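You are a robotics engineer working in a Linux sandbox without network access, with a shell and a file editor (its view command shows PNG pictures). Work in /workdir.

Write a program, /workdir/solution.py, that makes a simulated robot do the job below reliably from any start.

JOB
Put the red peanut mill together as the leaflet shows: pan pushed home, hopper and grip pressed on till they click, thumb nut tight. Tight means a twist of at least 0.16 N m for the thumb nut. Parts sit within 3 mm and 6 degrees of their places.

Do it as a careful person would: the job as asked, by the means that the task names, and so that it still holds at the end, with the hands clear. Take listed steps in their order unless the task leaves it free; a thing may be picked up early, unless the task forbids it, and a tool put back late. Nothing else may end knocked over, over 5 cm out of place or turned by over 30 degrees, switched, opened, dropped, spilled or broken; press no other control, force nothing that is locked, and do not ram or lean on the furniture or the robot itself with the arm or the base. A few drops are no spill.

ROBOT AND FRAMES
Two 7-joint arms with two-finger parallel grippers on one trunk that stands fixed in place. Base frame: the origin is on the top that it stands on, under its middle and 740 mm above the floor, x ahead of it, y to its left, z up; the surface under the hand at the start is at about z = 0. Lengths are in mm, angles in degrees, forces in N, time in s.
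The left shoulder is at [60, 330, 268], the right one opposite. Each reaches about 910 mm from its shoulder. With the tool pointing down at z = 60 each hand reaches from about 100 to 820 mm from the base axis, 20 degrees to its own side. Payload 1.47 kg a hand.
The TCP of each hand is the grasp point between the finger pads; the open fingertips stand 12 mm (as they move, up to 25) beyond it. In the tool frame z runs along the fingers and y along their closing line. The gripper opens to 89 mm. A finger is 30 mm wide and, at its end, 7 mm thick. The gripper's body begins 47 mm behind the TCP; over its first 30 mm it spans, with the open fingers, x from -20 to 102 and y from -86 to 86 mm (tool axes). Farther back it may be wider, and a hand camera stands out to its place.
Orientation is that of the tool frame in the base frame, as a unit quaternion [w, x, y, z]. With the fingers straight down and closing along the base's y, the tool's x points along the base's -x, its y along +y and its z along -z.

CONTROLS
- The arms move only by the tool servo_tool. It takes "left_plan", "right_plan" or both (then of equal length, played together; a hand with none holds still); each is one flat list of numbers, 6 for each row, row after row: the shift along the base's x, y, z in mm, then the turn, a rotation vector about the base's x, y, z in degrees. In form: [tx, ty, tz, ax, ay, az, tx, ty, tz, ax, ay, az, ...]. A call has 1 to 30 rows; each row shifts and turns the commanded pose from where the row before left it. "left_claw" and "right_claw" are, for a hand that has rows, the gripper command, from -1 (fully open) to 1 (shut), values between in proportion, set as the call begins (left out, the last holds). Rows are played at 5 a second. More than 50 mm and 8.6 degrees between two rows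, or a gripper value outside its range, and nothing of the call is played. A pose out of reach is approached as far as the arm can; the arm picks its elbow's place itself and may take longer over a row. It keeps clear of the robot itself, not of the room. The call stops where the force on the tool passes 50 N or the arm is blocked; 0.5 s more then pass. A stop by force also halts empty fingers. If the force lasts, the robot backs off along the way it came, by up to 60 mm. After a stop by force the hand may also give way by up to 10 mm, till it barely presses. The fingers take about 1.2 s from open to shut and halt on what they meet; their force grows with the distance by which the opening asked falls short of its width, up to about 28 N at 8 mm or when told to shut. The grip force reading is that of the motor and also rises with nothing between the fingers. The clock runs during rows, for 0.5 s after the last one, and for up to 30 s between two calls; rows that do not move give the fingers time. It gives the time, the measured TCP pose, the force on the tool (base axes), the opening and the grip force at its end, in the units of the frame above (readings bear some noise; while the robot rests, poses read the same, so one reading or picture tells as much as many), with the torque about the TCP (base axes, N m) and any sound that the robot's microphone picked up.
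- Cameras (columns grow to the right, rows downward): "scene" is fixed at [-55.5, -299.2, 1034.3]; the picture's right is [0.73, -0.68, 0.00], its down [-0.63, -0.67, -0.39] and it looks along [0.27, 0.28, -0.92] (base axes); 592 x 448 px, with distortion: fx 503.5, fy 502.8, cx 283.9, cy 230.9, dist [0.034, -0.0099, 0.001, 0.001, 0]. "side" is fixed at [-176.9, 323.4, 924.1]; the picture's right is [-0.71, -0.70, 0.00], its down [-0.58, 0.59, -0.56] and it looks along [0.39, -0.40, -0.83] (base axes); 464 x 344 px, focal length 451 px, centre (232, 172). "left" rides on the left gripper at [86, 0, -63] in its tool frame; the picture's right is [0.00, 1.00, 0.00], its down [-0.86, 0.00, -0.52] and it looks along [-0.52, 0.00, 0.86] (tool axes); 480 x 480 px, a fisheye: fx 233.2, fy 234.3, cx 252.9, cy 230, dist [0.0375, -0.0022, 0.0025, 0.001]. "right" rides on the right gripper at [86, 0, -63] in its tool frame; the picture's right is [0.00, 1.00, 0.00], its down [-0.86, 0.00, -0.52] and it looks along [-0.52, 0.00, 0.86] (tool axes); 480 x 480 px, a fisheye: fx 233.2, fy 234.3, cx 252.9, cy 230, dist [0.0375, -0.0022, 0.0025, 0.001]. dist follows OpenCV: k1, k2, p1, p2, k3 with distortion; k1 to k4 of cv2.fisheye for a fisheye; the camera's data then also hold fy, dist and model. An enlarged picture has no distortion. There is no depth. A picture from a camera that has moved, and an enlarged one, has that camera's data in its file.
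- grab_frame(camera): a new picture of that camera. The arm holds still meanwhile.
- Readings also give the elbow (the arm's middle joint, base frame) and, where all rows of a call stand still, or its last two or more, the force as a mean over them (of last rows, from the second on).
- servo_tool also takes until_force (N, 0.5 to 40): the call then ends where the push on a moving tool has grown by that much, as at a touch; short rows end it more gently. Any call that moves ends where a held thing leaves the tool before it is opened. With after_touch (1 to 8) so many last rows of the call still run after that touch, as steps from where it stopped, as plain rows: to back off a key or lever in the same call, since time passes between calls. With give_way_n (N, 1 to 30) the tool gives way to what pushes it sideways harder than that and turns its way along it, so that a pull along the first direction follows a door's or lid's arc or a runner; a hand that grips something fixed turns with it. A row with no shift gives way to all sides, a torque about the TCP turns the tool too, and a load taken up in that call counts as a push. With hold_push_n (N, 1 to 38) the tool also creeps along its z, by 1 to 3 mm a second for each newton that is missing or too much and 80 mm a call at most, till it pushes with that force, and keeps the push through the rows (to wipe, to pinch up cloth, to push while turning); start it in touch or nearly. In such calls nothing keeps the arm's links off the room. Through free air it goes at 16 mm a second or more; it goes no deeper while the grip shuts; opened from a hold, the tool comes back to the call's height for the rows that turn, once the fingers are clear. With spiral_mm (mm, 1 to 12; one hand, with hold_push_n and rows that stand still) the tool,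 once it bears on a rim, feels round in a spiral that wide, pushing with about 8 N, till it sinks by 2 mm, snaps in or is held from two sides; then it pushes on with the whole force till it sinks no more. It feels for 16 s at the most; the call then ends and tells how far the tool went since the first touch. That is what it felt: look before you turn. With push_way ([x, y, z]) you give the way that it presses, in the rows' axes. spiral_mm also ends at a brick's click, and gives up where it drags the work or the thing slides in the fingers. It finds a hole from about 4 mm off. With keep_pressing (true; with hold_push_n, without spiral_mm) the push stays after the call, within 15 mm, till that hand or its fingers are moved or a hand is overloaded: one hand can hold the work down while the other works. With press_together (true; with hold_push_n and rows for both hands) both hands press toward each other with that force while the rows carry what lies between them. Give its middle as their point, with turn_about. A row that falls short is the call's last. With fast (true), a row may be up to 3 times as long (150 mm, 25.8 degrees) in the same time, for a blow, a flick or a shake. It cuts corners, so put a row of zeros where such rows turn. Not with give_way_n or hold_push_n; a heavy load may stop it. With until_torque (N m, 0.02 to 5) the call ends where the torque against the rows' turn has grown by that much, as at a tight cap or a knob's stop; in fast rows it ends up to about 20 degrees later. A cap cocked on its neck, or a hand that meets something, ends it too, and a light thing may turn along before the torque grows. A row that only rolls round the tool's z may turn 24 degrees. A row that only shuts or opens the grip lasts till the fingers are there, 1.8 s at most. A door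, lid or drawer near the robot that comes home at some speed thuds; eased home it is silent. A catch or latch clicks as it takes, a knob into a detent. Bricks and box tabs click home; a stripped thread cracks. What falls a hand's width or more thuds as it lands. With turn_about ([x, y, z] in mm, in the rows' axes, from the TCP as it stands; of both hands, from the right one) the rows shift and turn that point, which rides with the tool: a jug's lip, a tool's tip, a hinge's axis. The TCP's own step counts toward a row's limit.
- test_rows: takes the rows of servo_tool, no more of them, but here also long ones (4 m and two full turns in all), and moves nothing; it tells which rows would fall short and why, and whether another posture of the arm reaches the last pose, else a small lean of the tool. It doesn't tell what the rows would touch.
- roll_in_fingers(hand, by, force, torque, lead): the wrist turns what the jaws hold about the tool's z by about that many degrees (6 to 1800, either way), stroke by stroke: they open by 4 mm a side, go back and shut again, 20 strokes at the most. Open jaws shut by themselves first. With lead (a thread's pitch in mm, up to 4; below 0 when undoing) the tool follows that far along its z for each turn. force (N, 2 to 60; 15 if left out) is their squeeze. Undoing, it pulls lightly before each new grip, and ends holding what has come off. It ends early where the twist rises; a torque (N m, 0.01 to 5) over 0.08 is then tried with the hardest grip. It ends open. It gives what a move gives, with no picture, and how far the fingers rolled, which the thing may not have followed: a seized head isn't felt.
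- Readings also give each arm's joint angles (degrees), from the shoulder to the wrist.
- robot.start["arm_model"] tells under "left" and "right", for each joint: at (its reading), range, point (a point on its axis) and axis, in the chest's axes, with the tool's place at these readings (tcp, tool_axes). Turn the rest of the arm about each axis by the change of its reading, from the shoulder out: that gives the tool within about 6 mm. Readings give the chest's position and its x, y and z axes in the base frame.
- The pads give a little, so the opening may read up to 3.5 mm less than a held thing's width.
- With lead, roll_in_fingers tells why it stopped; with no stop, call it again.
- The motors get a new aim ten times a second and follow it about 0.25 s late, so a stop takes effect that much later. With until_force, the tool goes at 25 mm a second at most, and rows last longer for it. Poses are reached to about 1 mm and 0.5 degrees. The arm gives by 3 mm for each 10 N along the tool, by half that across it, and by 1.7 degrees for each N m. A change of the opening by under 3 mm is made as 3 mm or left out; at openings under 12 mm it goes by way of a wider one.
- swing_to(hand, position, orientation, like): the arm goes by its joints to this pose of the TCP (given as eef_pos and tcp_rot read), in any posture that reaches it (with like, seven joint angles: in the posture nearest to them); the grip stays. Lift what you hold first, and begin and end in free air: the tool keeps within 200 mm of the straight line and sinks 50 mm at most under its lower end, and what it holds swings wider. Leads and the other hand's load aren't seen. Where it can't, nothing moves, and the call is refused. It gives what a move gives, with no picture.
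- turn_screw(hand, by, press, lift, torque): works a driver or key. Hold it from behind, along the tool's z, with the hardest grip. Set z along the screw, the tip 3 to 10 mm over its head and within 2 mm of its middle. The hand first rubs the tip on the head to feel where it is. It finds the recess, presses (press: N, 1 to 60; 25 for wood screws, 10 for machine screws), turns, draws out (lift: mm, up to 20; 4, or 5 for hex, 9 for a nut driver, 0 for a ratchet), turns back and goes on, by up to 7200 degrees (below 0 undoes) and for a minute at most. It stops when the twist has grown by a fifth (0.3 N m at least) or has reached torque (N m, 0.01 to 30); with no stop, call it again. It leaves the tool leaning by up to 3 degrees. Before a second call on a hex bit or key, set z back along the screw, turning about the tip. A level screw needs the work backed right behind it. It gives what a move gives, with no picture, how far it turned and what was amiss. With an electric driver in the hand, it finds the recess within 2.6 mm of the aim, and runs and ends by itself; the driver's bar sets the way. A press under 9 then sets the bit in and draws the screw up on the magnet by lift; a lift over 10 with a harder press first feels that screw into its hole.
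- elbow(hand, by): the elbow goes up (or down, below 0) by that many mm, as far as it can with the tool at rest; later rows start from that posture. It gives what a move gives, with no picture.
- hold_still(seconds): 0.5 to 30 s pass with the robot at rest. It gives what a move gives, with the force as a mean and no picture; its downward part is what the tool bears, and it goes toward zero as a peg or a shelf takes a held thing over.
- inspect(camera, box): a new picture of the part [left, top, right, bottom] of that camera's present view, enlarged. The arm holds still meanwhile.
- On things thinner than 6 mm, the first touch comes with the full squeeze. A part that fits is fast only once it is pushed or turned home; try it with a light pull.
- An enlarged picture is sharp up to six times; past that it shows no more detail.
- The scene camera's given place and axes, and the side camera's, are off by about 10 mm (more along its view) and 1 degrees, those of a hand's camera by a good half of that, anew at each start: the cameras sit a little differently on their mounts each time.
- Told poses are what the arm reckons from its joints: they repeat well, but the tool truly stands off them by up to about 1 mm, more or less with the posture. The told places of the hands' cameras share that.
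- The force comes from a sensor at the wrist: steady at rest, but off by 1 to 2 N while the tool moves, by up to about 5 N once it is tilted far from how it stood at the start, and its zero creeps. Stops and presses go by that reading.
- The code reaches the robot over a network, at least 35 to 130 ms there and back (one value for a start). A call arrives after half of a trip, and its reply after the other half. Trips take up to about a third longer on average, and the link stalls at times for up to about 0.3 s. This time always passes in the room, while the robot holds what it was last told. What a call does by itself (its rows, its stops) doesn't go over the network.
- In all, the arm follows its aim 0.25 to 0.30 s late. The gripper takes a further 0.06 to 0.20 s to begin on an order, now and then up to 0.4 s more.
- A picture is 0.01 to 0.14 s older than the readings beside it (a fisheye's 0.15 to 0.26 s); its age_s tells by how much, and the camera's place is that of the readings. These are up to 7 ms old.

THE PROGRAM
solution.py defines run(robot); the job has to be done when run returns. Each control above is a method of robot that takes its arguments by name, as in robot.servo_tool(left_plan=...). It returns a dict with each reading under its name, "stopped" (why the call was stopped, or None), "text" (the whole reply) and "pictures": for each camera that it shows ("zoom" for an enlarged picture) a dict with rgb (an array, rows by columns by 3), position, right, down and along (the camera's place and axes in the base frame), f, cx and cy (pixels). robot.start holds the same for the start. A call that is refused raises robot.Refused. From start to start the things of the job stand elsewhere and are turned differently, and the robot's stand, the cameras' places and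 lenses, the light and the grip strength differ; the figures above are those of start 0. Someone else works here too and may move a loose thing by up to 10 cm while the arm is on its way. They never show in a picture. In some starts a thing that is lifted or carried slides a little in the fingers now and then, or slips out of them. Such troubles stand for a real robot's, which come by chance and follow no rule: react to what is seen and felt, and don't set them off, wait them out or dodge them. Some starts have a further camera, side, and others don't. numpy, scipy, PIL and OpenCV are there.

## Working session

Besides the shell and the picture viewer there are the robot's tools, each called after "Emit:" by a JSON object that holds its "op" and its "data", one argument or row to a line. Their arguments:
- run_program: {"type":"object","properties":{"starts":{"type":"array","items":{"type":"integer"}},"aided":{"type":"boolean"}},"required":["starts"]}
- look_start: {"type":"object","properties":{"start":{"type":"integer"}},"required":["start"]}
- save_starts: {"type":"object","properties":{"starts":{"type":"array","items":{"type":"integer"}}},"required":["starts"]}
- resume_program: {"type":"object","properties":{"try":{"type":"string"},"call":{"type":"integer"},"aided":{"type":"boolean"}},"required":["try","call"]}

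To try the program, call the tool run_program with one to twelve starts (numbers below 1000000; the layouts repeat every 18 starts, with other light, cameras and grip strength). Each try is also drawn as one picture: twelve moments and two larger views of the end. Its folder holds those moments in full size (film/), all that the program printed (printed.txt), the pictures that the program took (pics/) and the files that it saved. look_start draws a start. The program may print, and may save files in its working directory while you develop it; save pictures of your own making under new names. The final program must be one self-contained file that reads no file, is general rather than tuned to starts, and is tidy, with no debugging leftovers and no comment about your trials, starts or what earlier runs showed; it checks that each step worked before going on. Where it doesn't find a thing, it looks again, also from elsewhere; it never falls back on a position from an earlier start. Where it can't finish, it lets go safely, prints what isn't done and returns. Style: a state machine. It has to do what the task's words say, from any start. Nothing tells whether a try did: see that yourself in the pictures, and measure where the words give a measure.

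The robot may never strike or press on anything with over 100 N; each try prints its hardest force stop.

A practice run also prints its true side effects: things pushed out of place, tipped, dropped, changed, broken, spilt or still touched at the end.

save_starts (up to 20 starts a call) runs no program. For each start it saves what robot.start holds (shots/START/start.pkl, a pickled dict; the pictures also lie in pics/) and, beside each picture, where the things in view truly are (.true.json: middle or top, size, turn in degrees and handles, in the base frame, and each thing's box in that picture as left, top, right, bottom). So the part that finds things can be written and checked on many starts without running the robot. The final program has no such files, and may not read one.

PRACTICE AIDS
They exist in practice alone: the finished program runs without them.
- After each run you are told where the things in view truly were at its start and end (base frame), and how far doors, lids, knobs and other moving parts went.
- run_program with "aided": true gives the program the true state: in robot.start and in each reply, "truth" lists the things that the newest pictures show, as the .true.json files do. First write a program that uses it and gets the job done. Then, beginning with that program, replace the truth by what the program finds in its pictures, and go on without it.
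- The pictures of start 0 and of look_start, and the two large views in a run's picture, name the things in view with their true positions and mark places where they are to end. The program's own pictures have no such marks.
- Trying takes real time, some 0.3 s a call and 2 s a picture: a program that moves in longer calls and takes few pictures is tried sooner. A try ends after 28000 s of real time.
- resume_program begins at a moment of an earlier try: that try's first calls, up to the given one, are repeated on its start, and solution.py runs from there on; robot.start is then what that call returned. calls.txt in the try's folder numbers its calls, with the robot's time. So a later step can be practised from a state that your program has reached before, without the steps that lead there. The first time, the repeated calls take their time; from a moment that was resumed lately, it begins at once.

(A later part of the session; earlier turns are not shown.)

```bash
cd /workdir; tail -30 runs/038_start82/printed.txt; ls runs/038_start82 | grep -v "pkl\|jpg"; sed -n '/ burr pick/,$p' runs/038_start82/log.txt | cut -c1-230; tail -3 runs/038_start82/calls.txt
```

```text
burr, carry: the right arm's swing was cut short: stopped (right hand): the held thing left the tool; the commanded pose is now the measured one
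auger, pick: the right hand met something on its way to the auger
auger, pick: the right hand met something on its way to the auger
auger, set_down: it has shifted in the fingers
calls.txt
film
film.png
log.txt
pics
printed.txt
solution.py
195 burr pick (sim 335, real 461)
   begin right cost 2.8 w51 yaw 90 lean 45 at [-0.  -5.1 40.1] q [25, -1, -13, 127, -13, 83, -41]
   confirm 200 burr [0.66] w0.61 n484 [-0.3  0.   0.1] [ 0.  -0.1 -0. ] 
   confirm 203 burr [0.64] w0.63 n435 [-0.2  0.3 -0.2] [ 0. -0.  0.] 
   > 205 r  p [378.3, -309.4, 48.2] F [-1.2, -0.3, 0.1] w 50.8
207 burr carry (sim 361, real 492)
   > 208 swing_to ['heard: thud', 'stopped (right hand): the held thing left the tool; the commanded pose is now the measured one']
   POSTURE OFF 208 [ 46.   9.  -6. 102.  30. 104.  40.] [29.2, 6.7, -5.1, 113.1, 2.6, 95.5, -8.1]
  PRINT burr, carry: the right arm's swing was cut short: stopped (right hand): the held thing left the tool; the commanded pose is now the measured one
!! TROUBLE
208 burr recover (sim 363, real 495)
209 burr seek (sim 365, real 497)
   examine 221 burr [0.67, 0.66] w0.63 n913 [ 377.7 -207.7   20.6] tilt 0 yaw 124 
221 burr pick (sim 381, real 522)
   begin right cost 3.4 w51 yaw 15 lean 45 at [-5.  -1.3 40.1] q [11, 6, -11, 124, 29, 88, 30]
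   confirm 224 burr [0.7] w0.67 n450 [ 0.4  0.5 -0.4] [0.  0.1 0. ] 
   confirm 227 burr [0.65] w0.64 n412 [ 0.4 -0.1  0.1] [-0.   0.2 -0.1] 
   > 229 r  p [381.4, -212.1, 47.9] F [-0.8, -1.4, -0.9] w 50.5
231 burr carry (sim 406, real 559)
   begin right cost 1.0 to [ 0.  0. 62.] tilt 0 q [81, 18, -9, 97, -19, 104, -29]
   measure 241 burr [0.71, 0.64] w0.58 n606 [-0.3 -0.4 -0.1] [-0.3  0.2  3. ] [0.55/439 [-1.   1.4 -0.1]] [0.54/604 [-0.3  0.2 -0.5]]
241 burr insert (sim 418, real 585)
   measure 245 burr [0.65, 0.63] w0.54 n589 [ 0.7  0.4 -0.2] [ 0.  -0.1  0.2] [0.54/295 [-0.1  0.6  0.1]] [0.50/442 [ 0.2 -0.8 -0.3]]
   ease 255 -16.1:0.2 -15.1:0.6 -12.4:0.6 -10.6:0.1 -8.6:0.4 -5.7:0.7 -3.9:0.2 -2.2:0.1 -1.3:0.6/F4,2
257 burr verify (sim 441, real 621)
   verify 260 burr [0.63, 0.61] w0.59 n812 [-0.2  0.2  0.4] [-0.  -0.2  0.1] [0.52/391 [-0.4  0.6 -0.2]] [0.52/545 [ 0.2 -0.8  0.1]]
260 auger pick (sim 442, real 625)
   begin right cost 11.8 w31 yaw -15 lean 45 at [-20.1   5.4  44.8] q [-36, -35, -22, 164, 17, 88, -125]
   confirm 267 auger [0.43] w0.33 n166 [0.7 0.2 0.1] [-0.  -0.1 -0.2] 
   confirm 270 auger [0.47] w0.34 n164 [-0.3 -0.3  0.2] [-0.  -0.1 -0.1] 
  PRINT auger, pick: the right hand met something on its way to the auger
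!! TROUBLE
271 auger recover (sim 472, real 671)
273 auger seek (sim 478, real 677)
   examine 287 auger [0.27] w0.01 n82 [ 449.3 -120.2   54.6] tilt 8 yaw 0 
   examine 293 auger [0.42, 0.51] w0.36 n377 [ 180.1 -354.4   15.4] tilt 92 yaw 81 
293 auger pick (sim 504, real 711)
   begin right cost 11.8 w31 yaw -15 lean 45 at [-20.1   5.4  44.8] q [-36, -35, -22, 164, 17, 88, -125]
   confirm 297 auger [0.45] w0.32 n166 [ 1.2  1.2 -0. ] [-0.  -0.2 -0.3] 
   confirm 300 auger [0.48] w0.36 n165 [-0.7 -0.6  0.1] [-0. -0.  0.] 
  PRINT auger, pick: the right hand met something on its way to the auger
!! TROUBLE
301 auger recover (sim 521, real 735)
303 auger seek (sim 528, real 740)
   examine 315 auger [0.42, 0.53] w0.39 n375 [ 180.3 -355.    15.7] tilt 91 yaw 93 
315 auger pick (sim 543, real 760)
   begin right cost 14.2 w19 yaw 150 lean -105 at [-21.   12.1  69.8] q [5, -31, -11, 156, -13, 87, 102]
   confirm 319 auger [0.49] w0.33 n109 [-0.2  0.   0.1] [-0. -0. -0.] 
   confirm 322 auger [0.55] w0.46 n149 [0.2 0.3 0.4] [ 0.1  0.3 -0.1] 
   > 324 r  p [186.0, -382.8, 36.3] F [-1.4, -1.0, 0.3] w 18.8
326 auger carry (sim 568, real 793)
326 auger set_down (sim 568, real 793)
   begin right cost 8.4 to [267.8 141.4   4.2] tilt 15 q [-18, 35, 3, 101, 38, 126, -153]
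   measure 333 auger [0.35, 0.52] w0.37 n253 [-12.8 -13.6  -1.7] [-9.3  8.7 -0. ] 
  PRINT auger, set_down: it has shifted in the fingers
!! TROUBLE
333 auger recover (sim 583, real 826)
333 auger carry (sim 583, real 826)
   begin right cost 3.9 to [ 0.  0. 62.] tilt 0 q [24, 11, -7, 132, 71, 108, -146]
   measure 344 auger [0.31, 0.47] w0.33 n173 [ 0.1 -1.1 -0.7] [-1.5  1.3  0.4] [0.38/594 [ 1.  -0.3 -0.8]] [0.50/1033 [ 0.8 -0.7  0.6]]
344 auger insert (sim 598, real 856)
   measure 348 auger [0.44, 0.65] w0.51 n158 [ 0.   1.5 -1. ] [-0.3  0.4 -0.3] [0.52/568 [0.5 0.6 0.5]] [0.47/927 [0.6 0.2 0.4]]
   measure 352 auger [0.41, 0.65] w0.49 n172 [ 0.3 -0.  -0.1] [ 0.1 -0.   0.1] [0.54/550 [-0.5  0.7  0.6]] [0.48/922 [-0.1  0.   0. ]]
   ease 369 -106.4:0.4 -103.7:0.3 -102.6:0.4 -99.4:0.4 -98.1:0.3 -96.7:0.3 -94.2:0.4 -80.1:0.2 -63.9:0.2 -47.5:0.2 -31.9:0.4 -16.1:0.2 -6.2:0.1 -3.5:0.3 -2.1:0.3 -0.9:0.3/F5,4
371 auger verify (sim 630, real 918)
   verify 374 auger [0.47, 0.44] w0.41 n187 [ 0.  -0.4 -0.1] [-0. -0.  0.] [0.53/645 [0.  0.5 0.2]] [0.51/850 [0.1 0.  0.1]]
374 hopper pick (sim 631, real 922)
372 630.8 s hold_still
373 630.9 s inspect
374 631.0 s inspect
```

```bash
cd /workdir; sed -n '/ burr pick/,$p' runs/038_start77/log.txt | cut -c1-230 | head -130
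```

```text
167 burr pick (sim 268, real 391)
   begin right cost 3.6 w51 yaw -150 lean 45 at [ 4.5  2.6 40.1] q [82, -11, -5, 143, -16, 92, 1]
   confirm 172 burr [0.62] w0.59 n458 [-0.7 -0.2 -0.4] [ 0.1 -0.1 -0.1] 
   confirm 175 burr [0.56] w0.53 n397 [0.2 0.1 0.1] [ 0.  -0.1  0.3] 
   > 177 r  p [179.7, -155.2, 43.8] F [0.5, 3.4, 1.1] w 50.2
179 burr carry (sim 296, real 428)
   begin right cost 0.9 to [ 0.  0. 62.] tilt 0 q [78, 5, -8, 115, -32, 91, -42]
   measure 186 burr [0.57, 0.56] w0.46 n591 [0.4 0.1 1.2] [0.1 0.1 0.2] [0.43/552 [-0.7  0.6 -0.2]] [0.51/601 [-0.5  0.1 -0. ]]
186 burr insert (sim 304, real 445)
   measure 190 burr [0.56, 0.56] w0.50 n578 [ 0.1  0.1 -0.4] [ 0.1 -0.   0.2] [0.41/483 [-0.3  0.3  0.3]] [0.51/432 [ 0.1 -0.5  0.4]]
   ease 194 -16.1:1.2 -13.5:0.9 -13.5:0.1/F5,1
   measure 198 burr [0.55, 0.56] w0.49 n577 [-0.  -0.1 -0.1] [-0.2  0.2  0.2] [0.40/480 [-0.4  0.7  0.4]] [0.51/436 [ 0.4 -0.5  0.6]]
   ease 202 -15.7:0.6 -14.0:0.4 -13.2:0.4/F4,0
   measure 206 burr [0.55, 0.57] w0.50 n573 [-0.  -0.  -0.2] [ 0.2 -0.1 -0.1] [0.41/485 [0.  0.3 0.6]] [0.51/433 [ 0.6 -0.6  0.6]]
   ease 210 -15.5:0.6 -14.1:0.5 -13.3:0.4/F4,1
   measure 214 burr [0.57, 0.57] w0.51 n577 [-0.1 -0.   0.1] [-0.2  0.1  0. ] [0.42/478 [0.  0.4 0.4]] [0.51/436 [ 0.4 -0.3  0.5]]
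   ease 218 -15.2:0.9 -13.8:0.6 -13.3:0.7/F4,1
   measure 222 burr [0.57, 0.58] w0.51 n571 [-0.   0.1 -0.1] [-0.1 -0.  -0. ] [0.40/479 [-0.2  0.5  0.5]] [0.52/431 [ 0.3 -0.2  0.5]]
   ease 226 -15.6:0.3 -14.0:0.1 -13.2:0.3/F4,1
   measure 230 burr [0.55, 0.57] w0.50 n572 [ 0.1  0.1 -0.1] [ 0.1 -0.   0.1] [0.42/490 [-0.3  0.5  0.6]] [0.52/436 [ 0.3 -0.4  0.4]]
   ease 234 -16.1:0.5 -13.1:0.7 -13.1:0.2/F4,1
  PRINT burr, insert: it wouldn't go in
!! TROUBLE
235 burr recover (sim 343, real 524)
237 burr carry (sim 348, real 533)
   begin right cost 1.7 to [ 0.  0. 62.] tilt 0 q [41, -16, -14, 141, 46, 66, 63]
   measure 245 burr [0.43, 0.48] w0.28 n742 [ 0.1  0.6 -6.1] [ 0.8 -1.2  0.5] [0.53/514 [ 1.  -0.9 -0.5]] [0.57/559 [ 1.2 -0.4 -0.2]]
  PRINT burr, carry: it has shifted in the fingers
!! TROUBLE
245 burr recover (sim 359, real 557)
245 burr carry (sim 359, real 557)
   > 248 swing_to ['stopped (right hand): the held thing left the tool; the commanded pose is now the measured one']
   POSTURE OFF 248 [ 79.   7.  -8. 113. -32.  94. -41.] [43.2, -9.9, -15.6, 113.0, 37.2, 98.5, 60.8]
  PRINT burr, carry: the right arm's swing was cut short: stopped (right hand): the held thing left the tool; the commanded pose is now the measured one
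!! TROUBLE
248 burr recover (sim 365, real 565)
249 burr verify (sim 367, real 568)
   verify 255 burr [0.24, 0.29] w0.21 n662 [ 0.2  0.  -9.4] [ 0.1 -3.4 -2.6] [0.54/459 [-0.8 -0.1 -0.5]] [0.57/463 [-0.5  0.4 -0.3]]
   examine 261 burr [0.29, 0.32] w0.24 n639 [310.6 -34.5  72.5] tilt 177 yaw -90 
261 burr seek (sim 379, real 590)
   examine 274 burr [0.61, 0.59] w0.55 n932 [182.2 323.6  13.2] tilt 0 yaw -2 
274 burr pick (sim 400, real 624)
   begin left cost 4.5 w51 yaw 180 lean 45 at [ 5.1 -0.  40.1] q [16, -23, -13, 152, -2, 95, 5]
   confirm 278 burr [0.61] w0.60 n454 [-0.4  1.6 -0.5] [ 0.  -0.2  0.2] 
   confirm 281 burr [0.56] w0.52 n420 [0.  0.  0.1] [-0.   0.2 -0.2] 
   > 283 l  p [189.4, 323.0, 41.6] F [1.5, 0.2, 0.7] w 50.8
285 burr carry (sim 425, real 659)
   begin left cost 1.1 to [ 0.  0. 62.] tilt 0 q [73, 30, -9, 79, -15, 111, -27]
   measure 293 burr [0.71, 0.58] w0.48 n786 [-1.  -0.1 -1. ] [-0.2 -0.2 -0.2] [0.50/486 [ 0.4 -0.4  0.2]] [0.54/543 [ 0.1  0.  -0.5]]
293 burr insert (sim 437, real 681)
   measure 297 burr [0.7, 0.59] w0.50 n758 [-0.1 -0.3 -0.1] [-0.1  0.2 -0. ] [0.53/303 [0.6 0.1 0.3]] [0.50/410 [-0.2 -0.2 -0.9]]
   ease 307 -16.5:0.3 -13.7:0.4 -12.0:0.4 -10.2:0.2 -8.4:0.3 -5.5:0.2 -4.2:0.2 -1.8:0.5 -1.6:0.3/F4,1
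309 burr verify (sim 459, real 714)
   verify 312 burr [0.59, 0.63] w0.58 n812 [-0.1  0.2  0.6] [-0.1  0.2  0.3] [0.50/384 [ 0.1  0.  -0.7]] [0.50/494 [-0.1  0.  -0.5]]
312 auger pick (sim 460, real 718)
   begin left cost 1.1 w19 yaw 165 lean 0 at [ 0.  -0.  82.7] q [80, 25, -5, 86, 2, 69, 59]
   confirm 320 auger [0.5] w0.43 n109 [ 0.2 -0.4  0. ] [-0.1  0.2  0. ] 
   confirm 323 auger [0.47] w0.44 n105 [ 0.  -0.6  0.2] [-0.5 -0.3 -0. ] 
   > 325 l  p [208.9, -246.1, 90.7] F [1.0, 0.0, 0.0] w 17.5
  PRINT auger, pick: the auger isn't in the left hand
!! TROUBLE
327 auger recover (sim 497, real 765)
   > 328 l ['heard: thud'] p [208.7, -246.6, 218.2] F [1.0, 0.0, -0.2] w 32.7
328 auger seek (sim 498, real 767)
   examine 342 auger [0.48, 0.48] w0.38 n216 [ 209.7 -245.    53.5] tilt 1 yaw 0 
342 auger pick (sim 517, real 791)
   begin left cost 1.2 w19 yaw 75 lean 0 at [-0.  -0.  82.7] q [79, 24, -4, 86, 1, 69, -30]
   confirm 347 auger [0.45] w0.36 n109 [-0.4 -0.8  0.1] [-0.3  0.2 -0. ] 
   confirm 350 auger [0.46] w0.41 n106 [0.5 0.1 0.2] [ 0.  -0.2 -0. ] 
   > 352 l  p [209.4, -244.7, 90.1] F [0.7, 0.2, -0.1] w 18.8
354 auger carry (sim 554, real 845)
   > 356 swing_to ['heard: thud', 'stopped (left hand): the held thing left the tool; the commanded pose is now the measured one']
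   POSTURE OFF 356 [ 54.  15.  10. 102.   6.  91.  -3.] [68.2, 19.9, 2.6, 88.7, -0.5, 83.2, -15.2]
  PRINT auger, carry: the left arm's swing was cut short: stopped (left hand): the held thing left the tool; the commanded pose is now the measured one
!! TROUBLE
356 auger recover (sim 556, real 850)
357 auger seek (sim 558, real 852)
   examine 372 auger [0.43, 0.44] w0.36 n330 [  96.3 -209.8   16. ] tilt 92 yaw -82 
372 auger pick (sim 580, real 881)
   begin right cost 4.5 w19 yaw 15 lean 60 at [-19.4  -5.2  80.6] q [83, -25, -2, 153, -4, 87, 148]
   confirm 376 auger [0.56] w0.51 n160 [ 0.1 -0.6  0. ] [ 0. -0. -0.] 
   confirm 379 auger [0.48] w0.40 n170 [-0.1  0.2  0. ] [ 0.  -0.1  0.1] 
   > 381 r  p [89.4, -174.7, 34.4] F [0.2, 2.5, -0.2] w 19.1
383 auger carry (sim 606, real 917)
   begin right cost 1.3 to [ 0.  0. 62.] tilt 0 q [86, 14, -10, 105, -38, 107, -41]
   measure 391 auger [0.4, 0.63] w0.46 n298 [6.8 4.1 0.7] [ 3.4 -5.6 -0. ] [0.50/548 [-0.3  0.5 -0.1]] [0.51/791 [-0.  -0.3 -0.5]]
391 auger insert (sim 620, real 1076)
   measure 395 auger [0.47, 0.63] w0.50 n275 [-0.5 -0.1 -0.3] [-0.5  0.9  0.1] [0.50/677 [-0.1  0.3  0.2]] [0.62/397 [0.8 0.1 0.3]]
   measure 399 auger [0.47, 0.6] w0.51 n274 [0.  0.  0.1] [-0. -0.  0.] [0.51/679 [-0.3  0.1  0.1]] [0.62/400 [ 0.7 -0.3  0.4]]
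   ease 416 -105.3:0.2 -104.1:0.2 -102.4:0.3 -99.5:0.8 -98.6:0.1 -96.0:0.6 -94.3:0.1 -79.9:0.4 -63.6:0.3 -47.8:0.2 -31.5:0.4 -15.9:0.4 -6.0:0.2 -3.2:0.2 -2.3:0.1 -1.4:0.1/F5,0
418 auger verify (sim 656, real 1135)
   verify 421 auger [0.49, 0.53] w0.43 n158 [ 0.4 -0.4 -0. ] [-0.1 -0.4 -0. ] [0.48/666 [-0.5  0.  -0.3]] [0.52/636 [ 0.3 -1.2 -0.6]]
421 hopper pick (sim 657, real 1140)
   begin left cost 0.9 w59 yaw 150 lean 0 at [ 0.  -0.  58.4] q [43, -5, -9, 128, -1, 57, 4]
   confirm 427 hopper [0.76] w0.75 n308 [ 0.  -0.1  0.6] [-0.1  0.1 -0. ] 
   confirm 430 hopper [0.72] w0.70 n300 [0.3 0.1 0.1] [ 0.1 -0.1  0. ] 
   > 432 l  p [420.4, 89.2, 67.3] F [0.2, 0.3, -0.1] w 58.7
434 hopper carry (sim 691, real 1183)
   begin left cost 0.1 to [ 0.  0. 74.] tilt 0 q [63, -6, -7, 120, -1, 66, -3]
   measure 441 hopper [0.61, 0.56] w0.54 n530 [ 0.3  0.3 -0.1] [ 0.6 -0.3  0. ] [0.51/731 [1.2 0.2 0.4]] [0.40/705 [ 0.8  0.3 -0. ]]
441 hopper insert (sim 701, real 1202)
   measure 445 hopper [0.67, 0.59] w0.58 n533 [-0.6 -0.  -0.4] [-0.1  0.  -0. ] [0.49/462 [ 0.3 -0.6  1.1]] [0.49/531 [-0.5  1.  -0.4]]
   ease 455 -16.4:0.9 -14.3:0.3 -11.9:0.5 -9.9:0.6 -8.4:0.1 -6.1:0.3 -3.7:0.2 -2.8:0.5 -2.6:0.4/F4,1
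457 hopper verify (sim 726, real 1248)
   verify 460 hopper [0.81, 0.73] w0.72 n525 [0.2 0.3 1.6] [ 0.1 -0.1  0. ] [0.48/554 [ 0.2 -0.7  1.3]] [0.46/392 [ 0.1 -0.4  0. ]]
460 hopper press (sim 727, real 1253)
   begin right cost 0.1 (46, 0) q [58, -17, -7, 129, -2, 68, 6]
   > 474 r ['heard: snap'] p [310.1, -32.7, 160.1] F [-3.5, -2.8, 17.3] w 48.5
   ease 474 -1.9:0.2 -0.0:0.1 0.1:0.3/F4,1 0.1:0.9/F6,1 3.1:1.2/F4,0 1.2:1.7/F15,3 2.4:1.3/F18,4
   > 475 r ['stopped in row 1 (right hand): the held thing left the tool'] p [309.6, -35.5, 165.4] F [-0.5, -0.1, -0.8] w 46.5
477 hopper verify (sim 758, real 1302)
   verify 479 hopper [0.74] w0.69 n271 [-0.2  0.1  0.5] [-0.   0.1  0. ] [0.49/575 [-0.4 -0.3  0.3]]
479 cover pick (sim 759, real 1305)
   begin right cost 1.9 w59 yaw -105 lean 0 at [ 0.   0.  29.9] q [83, 3, -4, 126, 1, 52, 3]
   confirm 483 cover [0.06] w0.04 n338 [-7.  22.8 -0.1] [-0.   0.  -0.1] 
  PRINT cover, pick: the cover isn't where it was
!! TROUBLE
483 cover recover (sim 768, real 1317)
483 cover seek (sim 768, real 1317)
   examine 497 cover [0.66, 0.74] w0.67 n679 [ 75.2 234.2  10.6] tilt 0 yaw 0 
497 cover pick (sim 794, real 1355)
   REFUSED swing_to it found no way there; nothing right [66, 21, 3, 116, 74, 62, -130] from [[12, -26, -4, 118, -14, 97, 128], [42, -3, -2, 119, 30, 78, 0]]
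   REFUSED swing_to it found no way there; nothing right [85, 9, -5, 132, 110, 38, -136] from [[12, -26, -4, 118, -14, 97, 128], [42, -3, -2, 119, 30, 78, 0]]
   REFUSED swing_to it found no way there; nothing right [68, 22, 5, 142, -39, -46, 10] from [[12, -26, -4, 118, -14, 97, 128], [56, 9, 0, 127, -6, 20, 8]]
504 cover nudge (sim 811, real 1379)
  PRINT cover, nudge: no way was found
!! TROUBLE
504 cover recover (sim 811, real 1379)
504 cover seek (sim 811, real 1379)
   examine 518 cover [0.66, 0.74] w0.68 n679 [ 75.4 234.4  10.9] tilt 0 yaw -0 
```

```bash
cd /workdir; ls; wc -l src/*.py; free -m; nproc
```

```text
pics
runs
shots
solution.py
src
src_025
src_028
src_033
src_036
start0
tools
view
    96 src/a_head.py
   161 src/b1_shapes.py
    88 src/b2_models.py
   226 src/b3_vision.py
    95 src/c_arm.py
   116 src/d_rig.py
   183 src/e_space.py
   110 src/f_find.py
    82 src/g1_world.py
    76 src/g2_locate.py
   166 src/h_scout.py
   319 src/i_plan.py
   190 src/j_work.py
   446 src/k_job.py
  2354 total
               total        used        free      shared  buff/cache   available
Mem:            3984         375        2825          13        1025        3608
Swap:              0           0           0
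2
```

```bash
cd /workdir; cat src/a_head.py src/c_arm.py src/d_rig.py src/e_space.py
```

```text
"""Assembles the peanut mill as its leaflet shows.

Lengths are in mm, angles in degrees, poses are 4 x 4 matrices in the robot's base frame.
"""
import contextlib
import functools
import itertools
from collections import Counter, namedtuple

import cv2
import numpy as np
from scipy.linalg import block_diag
from scipy.ndimage import map_coordinates
from scipy.optimize import least_squares
from scipy.spatial.transform import Rotation

HANDS = ("left", "right")
EX, EY, EZ = np.eye(3)


def other(hand):
    return HANDS[hand == "left"]


def side(hand):
    return 1 if hand == "left" else -1


# ---------------------------------------------------------------- poses

def unit(v):
    v = np.asarray(v, float)
    return v / (np.linalg.norm(v, axis=-1, keepdims=True) + 1e-12)


def pose(position=(0, 0, 0), rotation=None):
    T = np.eye(4)
    T[:3, 3] = position
    if rotation is not None:
        T[:3, :3] = rotation
    return T


def shift(x=0.0, y=0.0, z=0.0):
    return pose((x, y, z))


def turn(axis, degrees, about=(0, 0, 0)):
    R = Rotation.from_rotvec(unit(axis) * degrees, degrees=True).as_matrix()
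    return pose(np.asarray(about, float) - R @ about, R)


def inv(T):
    return pose(-T[:3, :3].T @ T[:3, 3], T[:3, :3].T)


def apply(T, points):
    return np.asarray(points, float) @ T[:3, :3].T + T[:3, 3]


def rotvec(R):
    return Rotation.from_matrix(R[..., :3, :3]).as_rotvec(degrees=True)


def twist(x):
    """The pose of a shift and a rotation vector in radians."""
    return pose(x[:3], Rotation.from_rotvec(x[3:6]).as_matrix())


def angle(a, b):
    return float(np.degrees(np.arccos(np.clip(unit(a) @ unit(b), -1, 1))))


def heading(v):
    return float(np.degrees(np.arctan2(v[1], v[0])))


def wrap(degrees, period=360):
    return (degrees + period / 2) % period - period / 2


def gap(A, B):
    """The distance and the angle between two poses."""
    return (float(np.linalg.norm(A[:3, 3] - B[:3, 3])),
            float(np.linalg.norm(rotvec(A[:3, :3] @ B[:3, :3].T))))


def blend(A, B, s):
    R = Rotation.from_rotvec(s * rotvec(B[:3, :3] @ A[:3, :3].T), degrees=True).as_matrix()
    return pose(A[:3, 3] + s * (B[:3, 3] - A[:3, 3]), R @ A[:3, :3])


def tool_down(position, yaw=0.0, lean=0.0):
    """Fingers down; the camera looks toward yaw, and the tips lean that way."""
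    return pose(position) @ turn(EZ, yaw) @ turn(EY, 180 - lean)


# ---------------------------------------------------------------- arm kinematics

class Arm:
    """Forward and inverse kinematics of one arm, for many postures at once."""

    WRIST = 200.0
    EASY = np.array([45.0, -15.0, -10.0, 120.0, 0.0, 80.0, 0.0])
    STIFFNESS = np.array([0.15, 0.6, 1.0, 0.3, 0.7, 0.3, 0.05])
    LIMITS = np.array([(-120, 170), (-55, 105), (-170, 170), (20, 174), (-175, 175), (-70, 140), (-175, 175)]).T
    SEEDS = np.array([[0, -20, 0, 125, 0, 80, 0], [50, -50, -60, 125, -40, 80, 0], [-50, -50, 60, 125, 40, 80, 0],
                      [0, -10, 0, 150, 100, 60, 0], [0, -10, 0, 150, -100, 60, 0],
                      [0, -10, 0, 155, 150, -30, 0], [0, -10, 0, 155, -150, -30, 0]], float)

    def __init__(self, model, chest):
        self.at = np.array(model["at"])
        self.low, self.high = np.clip(np.array(model["range"]).T, *self.LIMITS)
        self.points = apply(chest, model["point"])
        self.axes = unit(model["axis"]) @ chest[:3, :3].T
        u, _, v = np.linalg.svd(np.array(model["tool_axes"]).T)
        self.tool = chest @ pose(model["tcp"], u @ v)
        self.cross = np.array([np.cross(a, np.eye(3)).T for a in self.axes])

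    def chain(self, q):
        """The tool's poses, and the points and axes of the joints."""
        q = np.radians(np.atleast_2d(q) - self.at)
        R, t = np.tile(np.eye(3), (len(q), 1, 1)), np.zeros((len(q), 3))
        points, axes = [], []
        for i, K in enumerate(self.cross):
            points.append(R @ self.points[i] + t)
            axes.append(R @ self.axes[i])
            s, c = np.sin(q[:, i])[:, None, None], np.cos(q[:, i])[:, None, None]
            R = R @ (np.eye(3) + s * K + (1 - c) * (K @ K))
            t = points[-1] - R @ self.points[i]
        T = np.tile(np.eye(4), (len(q), 1, 1))
        T[:, :3, :3], T[:, :3, 3] = R, t
        return T @ self.tool, np.stack(points, 1), np.stack(axes, 1)

    def margin(self, q):
        return np.minimum(q - self.low, self.high - q).min(-1)

    def solve(self, goals, q, steps=25, relax=0.0):
        """Postures for the goals, starting from q; relax draws them toward an easy one."""
        q = np.array(np.broadcast_to(q, (max(len(goals), len(np.atleast_2d(q))), 7)), float)
        for step in range(steps + 1):
            T, points, axes = self.chain(q)
            swing = rotvec(goals[:, :3, :3] @ T[:, :3, :3].transpose(0, 2, 1))
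            error = np.c_[(goals[:, :3, 3] - T[:, :3, 3]) / 4, swing]
            size = np.linalg.norm(error, axis=1)
            if step == steps or (not relax and size.max() < 0.05):
                return q, size < 0.3
            arms = np.cross(axes, T[:, None, :3, 3] - points) * np.radians(1) / 4
            J = np.concatenate([arms, axes], 2).transpose(0, 2, 1)
            pull = np.zeros_like(q)
            if relax and step < steps - 4:
                pull = self.STIFFNESS * (self.EASY - q) * 0.25
                pull += np.maximum(0, self.low + 22 - q) - np.maximum(0, q - self.high + 22)
                pull = np.clip(pull * relax, -12, 12)
            error = error * np.minimum(1, 35 / (size + 1e-9))[:, None] - np.einsum("nij,nj->ni", J, pull)
            x = np.linalg.solve(J @ J.transpose(0, 2, 1) + 0.003 * np.eye(6), error[..., None])[..., 0]
            q = np.clip(q + pull + np.einsum("nij,ni->nj", J, x), self.low + 1, self.high - 1)

    def postures(self, goals):
        """Several postures for each goal: the goals' indices and the joint angles."""
        index = np.repeat(np.arange(len(goals)), len(self.SEEDS))
        q = np.tile(self.SEEDS, (len(goals), 1))
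        wrist = goals[index, :3, 3] - self.WRIST * goals[index, :3, 2] - self.points[0]
        q[:, 0] += np.degrees(np.arctan2(wrist[:, 1], wrist[:, 0])) * self.axes[0, 2]
        T, _, axes = self.chain(q)
        across, wanted = T[:, :3, 0], goals[index, :3, 0]
        roll = np.arctan2(np.sum(np.cross(across, wanted) * axes[:, 6], 1), np.sum(across * wanted, 1))
        q[:, 6] = np.clip(np.degrees(roll), -150, 150)
        q, reached = self.solve(goals[index], q, 28, 1.0)
        return index[reached], q[reached]

    def balls(self, q):
        """The tool's poses, and spheres round the links from the shoulder to the flange."""
        T, p, axes = self.chain(q)
        forearm, last = unit(axes[:, 4] * np.sum(axes[:, 4] * (p[:, 4] - p[:, 3]), 1)[:, None]), T[:, :3, 2]
        centres = ([p[:, 1] + t * (p[:, 2] - p[:, 1]) for t in (0, 0.35, 0.7)] + [p[:, 3]] +
                   [p[:, 4] - s * forearm for s in (290, 210, 135, 65, 0)] + [p[:, 6] - s * last for s in (95, 35)])
        radii = np.broadcast_to(np.array([80, 72, 68, 85, 62, 54, 52, 52, 58, 48, 46])[:, None], (len(T), 11, 1))
        return T, np.concatenate([np.stack(centres, 1), radii], 2)

    def freedom(self, q):
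        """How readily the tool moves in its worst direction: zero in a singular posture."""
        T, points, axes = self.chain(q)
        arms = np.cross(axes, (T[:, :3, 3] - self.WRIST * T[:, :3, 2])[:, None] - points) / 300
        return np.linalg.svd(np.concatenate([arms, axes], 2), compute_uv=False)[:, -1]

    def strain(self, q):
        """How far a posture is from an easy one and how near to the joints' ends."""
        near = np.maximum(0, 25 - np.minimum(q - self.low, self.high - q))
        return (self.STIFFNESS * (q - self.EASY) ** 2).sum(-1) / 4000 + (near ** 2).sum(-1) / 150



# ---------------------------------------------------------------- the robot

class Trouble(Exception):
    """A step didn't go as planned."""


class Refusal(Trouble):
    """The robot wouldn't carry out a call."""


class Blocked(Trouble):
    """No arm has a way to where it is needed."""


class Moved(Trouble):
    """The mill isn't where it was last seen."""


def told_camera(picture):
    u, _, v = np.linalg.svd(np.c_[picture["right"], picture["down"], picture["along"]])
    return pose(picture["position"], u @ v)


class Rig:
    """The robot's controls and latest readings, in terms of poses."""

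    def __init__(self, robot):
        self.robot, self.now, self.snaps = robot, robot.start, 0
        chest = pose(self.now["chest position"], np.array(self.now["chest axes"]).T)
        self.arms = {hand: Arm(self.now["arm_model"][hand], chest) for hand in HANDS}
        self.lenses = {hand: self.now["pictures"][hand] for hand in HANDS}
        self.mounts = {hand: inv(self.tool(hand)) @ told_camera(self.lenses[hand]) for hand in HANDS}
        self.aims = {hand: self.tool(hand) for hand in HANDS}
        self.settled = False

    def call(self, name, **arguments):
        try:
            reply = getattr(self.robot, name)(**arguments)
        except self.robot.Refused as refusal:
            raise Refusal(f"{name} was refused: {refusal}") from None
        if "left_eef_pos" in reply:
            self.now = reply
        self.snaps += "snap" in reply["text"]
        return reply

    def tool(self, hand):
        w, x, y, z = self.now[hand + "_tcp_rot"]
        return pose(self.now[hand + "_eef_pos"], Rotation.from_quat((x, y, z, w)).as_matrix())

    def joints(self, hand):
        return np.array(self.now[hand + "_joint angles"], float)

    def opening(self, hand):
        return float(np.clip(self.now[hand + "_width"], 0, FULL_OPENING))

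    def force(self, hand):
        return np.array(self.now[hand + "_force"], float)

    def rows(self, hand, rows, **options):
        """Plays the rows; tells whether they were stopped."""
        self.settled = False
        return bool(self.call("servo_tool", **{hand + "_plan": np.ravel(rows).tolist()}, **options)["stopped"])

    def step(self, hand, offset, swing=(0, 0, 0), speed=100.0, **options):
        """Shifts and turns the commanded pose; tells whether that was stopped."""
        count = max(1, int(np.ceil(max(np.linalg.norm(offset) * 5 / speed, np.linalg.norm(swing) / 6))))
        row = np.r_[offset, swing] / count
        stopped = any(self.rows(hand, [row] * min(30, count - done), **options) for done in range(0, count, 30))
        aim = self.aims[hand]
        aim = pose(aim[:3, 3] + offset, turn(swing, np.linalg.norm(swing))[:3, :3] @ aim[:3, :3])
        self.aims[hand] = self.tool(hand) if stopped else aim
        return stopped

    def move(self, hand, goal, speed=100.0, **options):
        """Goes straight to a pose, making up for some of the last miss; tells whether it was stopped."""
        here = self.aims[hand] = blend(self.aims[hand], self.tool(hand), 0.3)
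        return self.step(hand, goal[:3, 3] - here[:3, 3], rotvec(goal @ inv(here)), speed, **options)

    def swing(self, hand, posture):
        """Swings to a posture; tells whether the arm took about that one."""
        goal = self.arms[hand].chain(posture)[0][0]
        x, y, z, w = Rotation.from_matrix(goal[:3, :3]).as_quat().tolist()
        self.settled = False
        try:
            reply = self.call("swing_to", hand=hand, position=goal[:3, 3].tolist(), orientation=[w, x, y, z],
                              like=posture.tolist())
        except Refusal:
            return False
        self.aims[hand] = goal
        if gap(self.tool(hand), goal)[0] > 5:
            self.aims[hand] = self.tool(hand)
            raise Trouble(f"the {hand} arm's swing was cut short: {reply['stopped']}")
        return np.abs(self.joints(hand) - posture).max() < 45

    def jaws(self, hand, opening):
        self.rows(hand, np.zeros(6), **{hand + "_claw": float(np.clip(1 - 2 * opening / FULL_OPENING, -1, 1))})

    def rest(self):
        if not self.settled:
            self.call("hold_still", seconds=0.5)
        self.settled = True

    def look(self, hand, point, radius):
        """An enlarged picture of the surroundings of a point."""
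        self.rest()
        tool = self.tool(hand)
        lens = View(self.lenses[hand], tool @ self.mounts[hand])
        size = np.array(lens.rgb.shape[1::-1])
        half = np.clip(radius * lens.scale(point), size.min() / 12, size.min() / 3.6)
        middle = np.clip(lens.project(point)[0], half, size - half)
        box = np.rint(np.r_[middle - half, middle + half]).astype(int).tolist()
        picture = self.call("inspect", camera=hand, box=box)["pictures"]["zoom"]
        screens = [screen for each in HANDS for screen in gripper_screens(self.tool(each), self.opening(each))]
        return View(picture, lens.camera, screens)


# ---------------------------------------------------------------- keeping clear

def fill(x0, x1, y0, y1, z0, z1, radius, margin):
    """Rows of a centre and a radius: spheres that fill a box, and a margin round it."""
    rows = [np.linspace(a + 0.8 * radius, b - 0.8 * radius, 1 + int(np.ceil((b - a - 1.6 * radius) / 1.4 / radius)))
            if b - a > 2 * radius else [(a + b) / 2] for a, b in ((x0, x1), (y0, y1), (z0, z1))]
    return np.array([(*centre, radius + margin) for centre in itertools.product(*rows)])


PAD_BALLS = np.vstack([fill(-15, 15, 0, 7, -9, 0, 3.5, 0.3), fill(-15, 15, 0, 12.5, -38, -7, 6.25, 0.5)])
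SHELL_BALLS = np.vstack([fill(-24, 28, -52, 52, -72, -47, 9, 2), fill(-32, 34, -54, 54, -160, -68, 22, 3),
                         fill(73, 110, -13, 13, -102, -63, 10, 4), fill(35, 75, -12, 12, -130, -95, 14, 3),
                         fill(-57, -30, -25, 25, -125, -80, 13.5, 3), fill(-38, 38, -52, 52, -185, -145, 25, 3)])
HULL_BALLS = np.array([(0, 25, -5, 38), (0, -25, -5, 38), (0, 50, -60, 42), (0, -50, -60, 42), (0, 0, -115, 66),
                       (88, 0, -84, 34), (-42, 0, -102, 36), (0, 0, -165, 54)], float)


def pad_balls(opening):
    pad = PAD_BALLS + (0, opening / 2, fingertip(opening), 0)
    return np.vstack([pad, pad * (1, -1, 1, 1)])


def shell_balls(opening):
    """The gripper behind its pads."""
    knuckle = [np.interp(opening, (0, 44, 89), values) for values in ((0, 0, 0), (39, 58, 74), (-42, -52, -68))]
    links = np.c_[np.linspace((0, opening / 2 + 15, fingertip(opening) - 40), knuckle, 4), np.full(4, 15.0)]
    return np.vstack([links, links * (1, -1, 1, 1), SHELL_BALLS])


def gripper_balls(opening):
    return np.vstack([pad_balls(opening), shell_balls(opening)])


@functools.cache
def body_balls(body):
    balls = fill(*np.ravel([body.low, body.high], "F"), 5.5, 1)
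    return balls[body.distance(balls[:, :3]) < 2]


def carried(poses, balls):
    """The spheres at each of the poses."""
    poses = np.reshape(poses, (-1, 4, 4))
    centres = balls[:, :3] @ poses[:, :3, :3].transpose(0, 2, 1) + poses[:, None, :3, 3]
    return np.concatenate([centres, np.broadcast_to(balls[:, 3:], (len(poses), len(balls), 1))], 2)


def room_among(things, balls, most=25.0):
    """For each set of spheres, how far it is from the things (body, pose), up to a limit."""
    centres, radii = balls[..., :3].reshape(-1, 3), balls[..., 3].ravel()
    room = np.full(len(radii), float(most))
    for group in (np.flatnonzero(radii <= 18), np.flatnonzero(radii > 18)):
        if len(group):
            points, size = centres[group], radii[group]
            limit = size.max() + most
            low, high = points.min(0) - limit, points.max(0) + limit
            for body, at in things:
                middle, half = apply(at, body.centre), np.abs(at[:3, :3]) @ (body.high - body.centre)
                if np.all((middle + half > low) & (middle - half < high)):
                    room[group] = np.minimum(room[group], body.distance(apply(inv(at), points), limit) - size)
    return room.reshape(balls.shape[:2]).min(1)


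def room_between(balls, others):
    """For each set of spheres, how far it is from the other spheres."""
    others = others if others.ndim == 3 else others[None]
    apart = np.linalg.norm(balls[:, :, None, :3] - others[:, None, :, :3], axis=3)
    return (apart - balls[:, :, None, 3] - others[:, None, :, 3]).min((1, 2))


def whole_arm(arm, q):
    tools, links = arm.balls(q)
    return np.concatenate([links, carried(tools, HULL_BALLS)], 1)


def arm_room(arm, q, things):
    """How far the links are from the things, and the wrist and hand from the upper arm and the other shoulder."""
    balls = whole_arm(arm, q)
    return np.min([room_among(things, balls[:, 3:11]), room_between(balls[:, 8:], balls[:, :3]) + 10,
                   room_between(balls[:, 8:], balls[:, :1] * (1, -1, 1, 1))], 0)


def reach(arm, ways, things):
    """For each way (poses that the tool goes through) the least strain, and the posture to begin it in."""
    costs, firsts = np.full(len(ways), np.inf), np.zeros((len(ways), 7))
    wrists = ways[:, :, :3, 3] - arm.WRIST * ways[:, :, :3, 2]
    near = np.flatnonzero(np.linalg.norm(wrists - arm.points[0], axis=2).max(1) < 720)
    if not len(near):
        return costs, firsts
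    index, first = arm.postures(ways[near, 0])
    index, q, cost = near[index], first, np.zeros(len(first))
    for station in range(ways.shape[1]):
        if not len(q):
            return costs, firsts
        q, reached = arm.solve(ways[index, station], q, 8)
        room, freedom = arm_room(arm, q, things), arm.freedom(q) if ways.shape[1] > 1 else 1
        cost = np.maximum(cost, arm.strain(q) + np.maximum(0, 20 - room) / 15 + np.maximum(0, 0.3 - freedom) * 20)
        good = reached & (arm.margin(q) > 4) & (room > 3) & (freedom > 0.14)
        index, first, q, cost = index[good], first[good], q[good], cost[good]
    order = np.argsort(-cost)
    costs[index[order]], firsts[index[order]] = cost[order], first[order]
    return costs, firsts


class Router:
    """Finds swings that take an arm from one posture to another, clear of the things and the other arm."""

    SCATTER = (40, 25, 30, 25, 45, 40, 45)

    def __init__(self, arm, things, balls, other):
        self.arm, self.things, self.balls, self.other = arm, things, balls, other
        self.random = np.random.default_rng()

    def room(self, q):
        hand = room_among(self.things, carried(self.arm.chain(q)[0], self.balls))
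        apart = room_between(whole_arm(self.arm, q), self.other)
        return np.min([hand, arm_room(self.arm, q, self.things) + 8, apart], 0)

    def clear(self, a, b):
        """Whether the swing keeps its distance; near its ends it needs no more than they have."""
        for spacing in (12.0, 1.5):
            q = np.linspace(a, b, 3 + int(np.abs(b - a).max() / spacing))
            room, tcp = self.room(q), self.arm.chain(q)[0][:, :3, 3]
            needed = [room[end] - 2 + 0.12 * np.linalg.norm(tcp - tcp[end], axis=1) for end in (0, -1)]
            if np.any(room < np.minimum(np.minimum(*needed), 16)):
                return False
        return True

    def raised(self, q, heights):
        tool = self.arm.chain(q)[0][0]
        higher, reached = self.arm.solve(np.array([shift(z=h) @ tool for h in heights]), q, 16, 0.3)
        return [each for each in higher[reached & (self.room(higher) > 12)] if self.clear(q, each)]

    def pieces(self, a, b):
        """The swing cut into pieces that neither sag nor stray far from a straight line."""
        tcp = self.arm.chain(np.linspace(a, b, 13))[0][:, :3, 3]
        stray = np.linalg.norm(np.cross(tcp - tcp[0], unit(tcp[-1] - tcp[0])), axis=1).max()
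        if stray < 120 and tcp[:, 2].min() > min(tcp[0, 2], tcp[-1, 2]) - 25 and np.abs(b - a).max() < 170:
            return [b]
        return self.pieces(a, (a + b) / 2) + self.pieces((a + b) / 2, b)

    def explore(self, starts, goals):
        """A chain of postures from one of the starts to one of the goals, by trees that grow from both ends."""
        trees = [[q] for q in starts], [[q] for q in goals]
        for attempt in range(900):
            growing, facing = trees[attempt % 2], trees[1 - attempt % 2]
            target = self.random.normal(starts[0] + self.random.random() * (goals[0] - starts[0]), self.SCATTER)
            branch = min(growing, key=lambda branch: np.linalg.norm(branch[-1] - target))
            steps = np.linspace(1, 0.2, 5)[:, None] * np.clip(target - branch[-1], -60, 60) + branch[-1]
            steps = steps[(self.room(steps) > 18) & (self.arm.margin(steps) > 3) &
                          (self.arm.chain(steps)[0][:, 2, 3] < 600)]
            if len(steps) and self.clear(branch[-1], steps[0]):
                growing.append(branch + [steps[0]])
                partner = min(facing, key=lambda branch: np.linalg.norm(branch[-1] - steps[0]))
                if self.clear(steps[0], partner[-1]):
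                    return (growing[-1] + partner[::-1])[::1 - 2 * (attempt % 2)]
        return []

    def shortened(self, chain):
        """The chain without the postures that can be passed by."""
        last = next(i for i in range(len(chain) - 1, 0, -1) if i == 1 or self.clear(chain[0], chain[i]))
        return chain[:1] + (self.shortened(chain[last:]) if last < len(chain) - 1 else chain[-1:])

    def chains(self, start, goal):
        """Lists of postures from the start to the goal, the plainest first."""
        yield [start, goal]
        ups, downs = (self.raised(q, (50, 110, 190, 280)) for q in (start, goal))
        pairs = itertools.product([[]] + [[q] for q in ups], [[]] + [[q] for q in downs])
        lifts = sorted((a + b for a, b in pairs), key=lambda way: sum(self.arm.chain(q)[0][0, 2, 3] for q in way))
        yield from ([start, *lift, goal] for lift in lifts[1:])
        found = (self.explore([start, *ups], [goal, *downs]) for _ in range(3))
        found = [self.shortened([start, *chain, goal]) for chain in itertools.takewhile(len, found)]
        yield from sorted(found, key=lambda chain: np.linalg.norm(np.diff(chain, axis=0), axis=1).sum())

    def route(self, start, goal, refused):
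        """The postures to swing to in turn, none of them near a refused one; it is empty if there is no way."""
        for chain in self.chains(start, goal):
            if all(self.clear(*leg) for leg in itertools.pairwise(chain)):
                stops = [q for leg in itertools.pairwise(chain) for q in self.pieces(*leg)]
                if all(np.abs(stop - each).max() > 15 for stop in stops[:-1] for each in refused):
                    return stops
        return []
```

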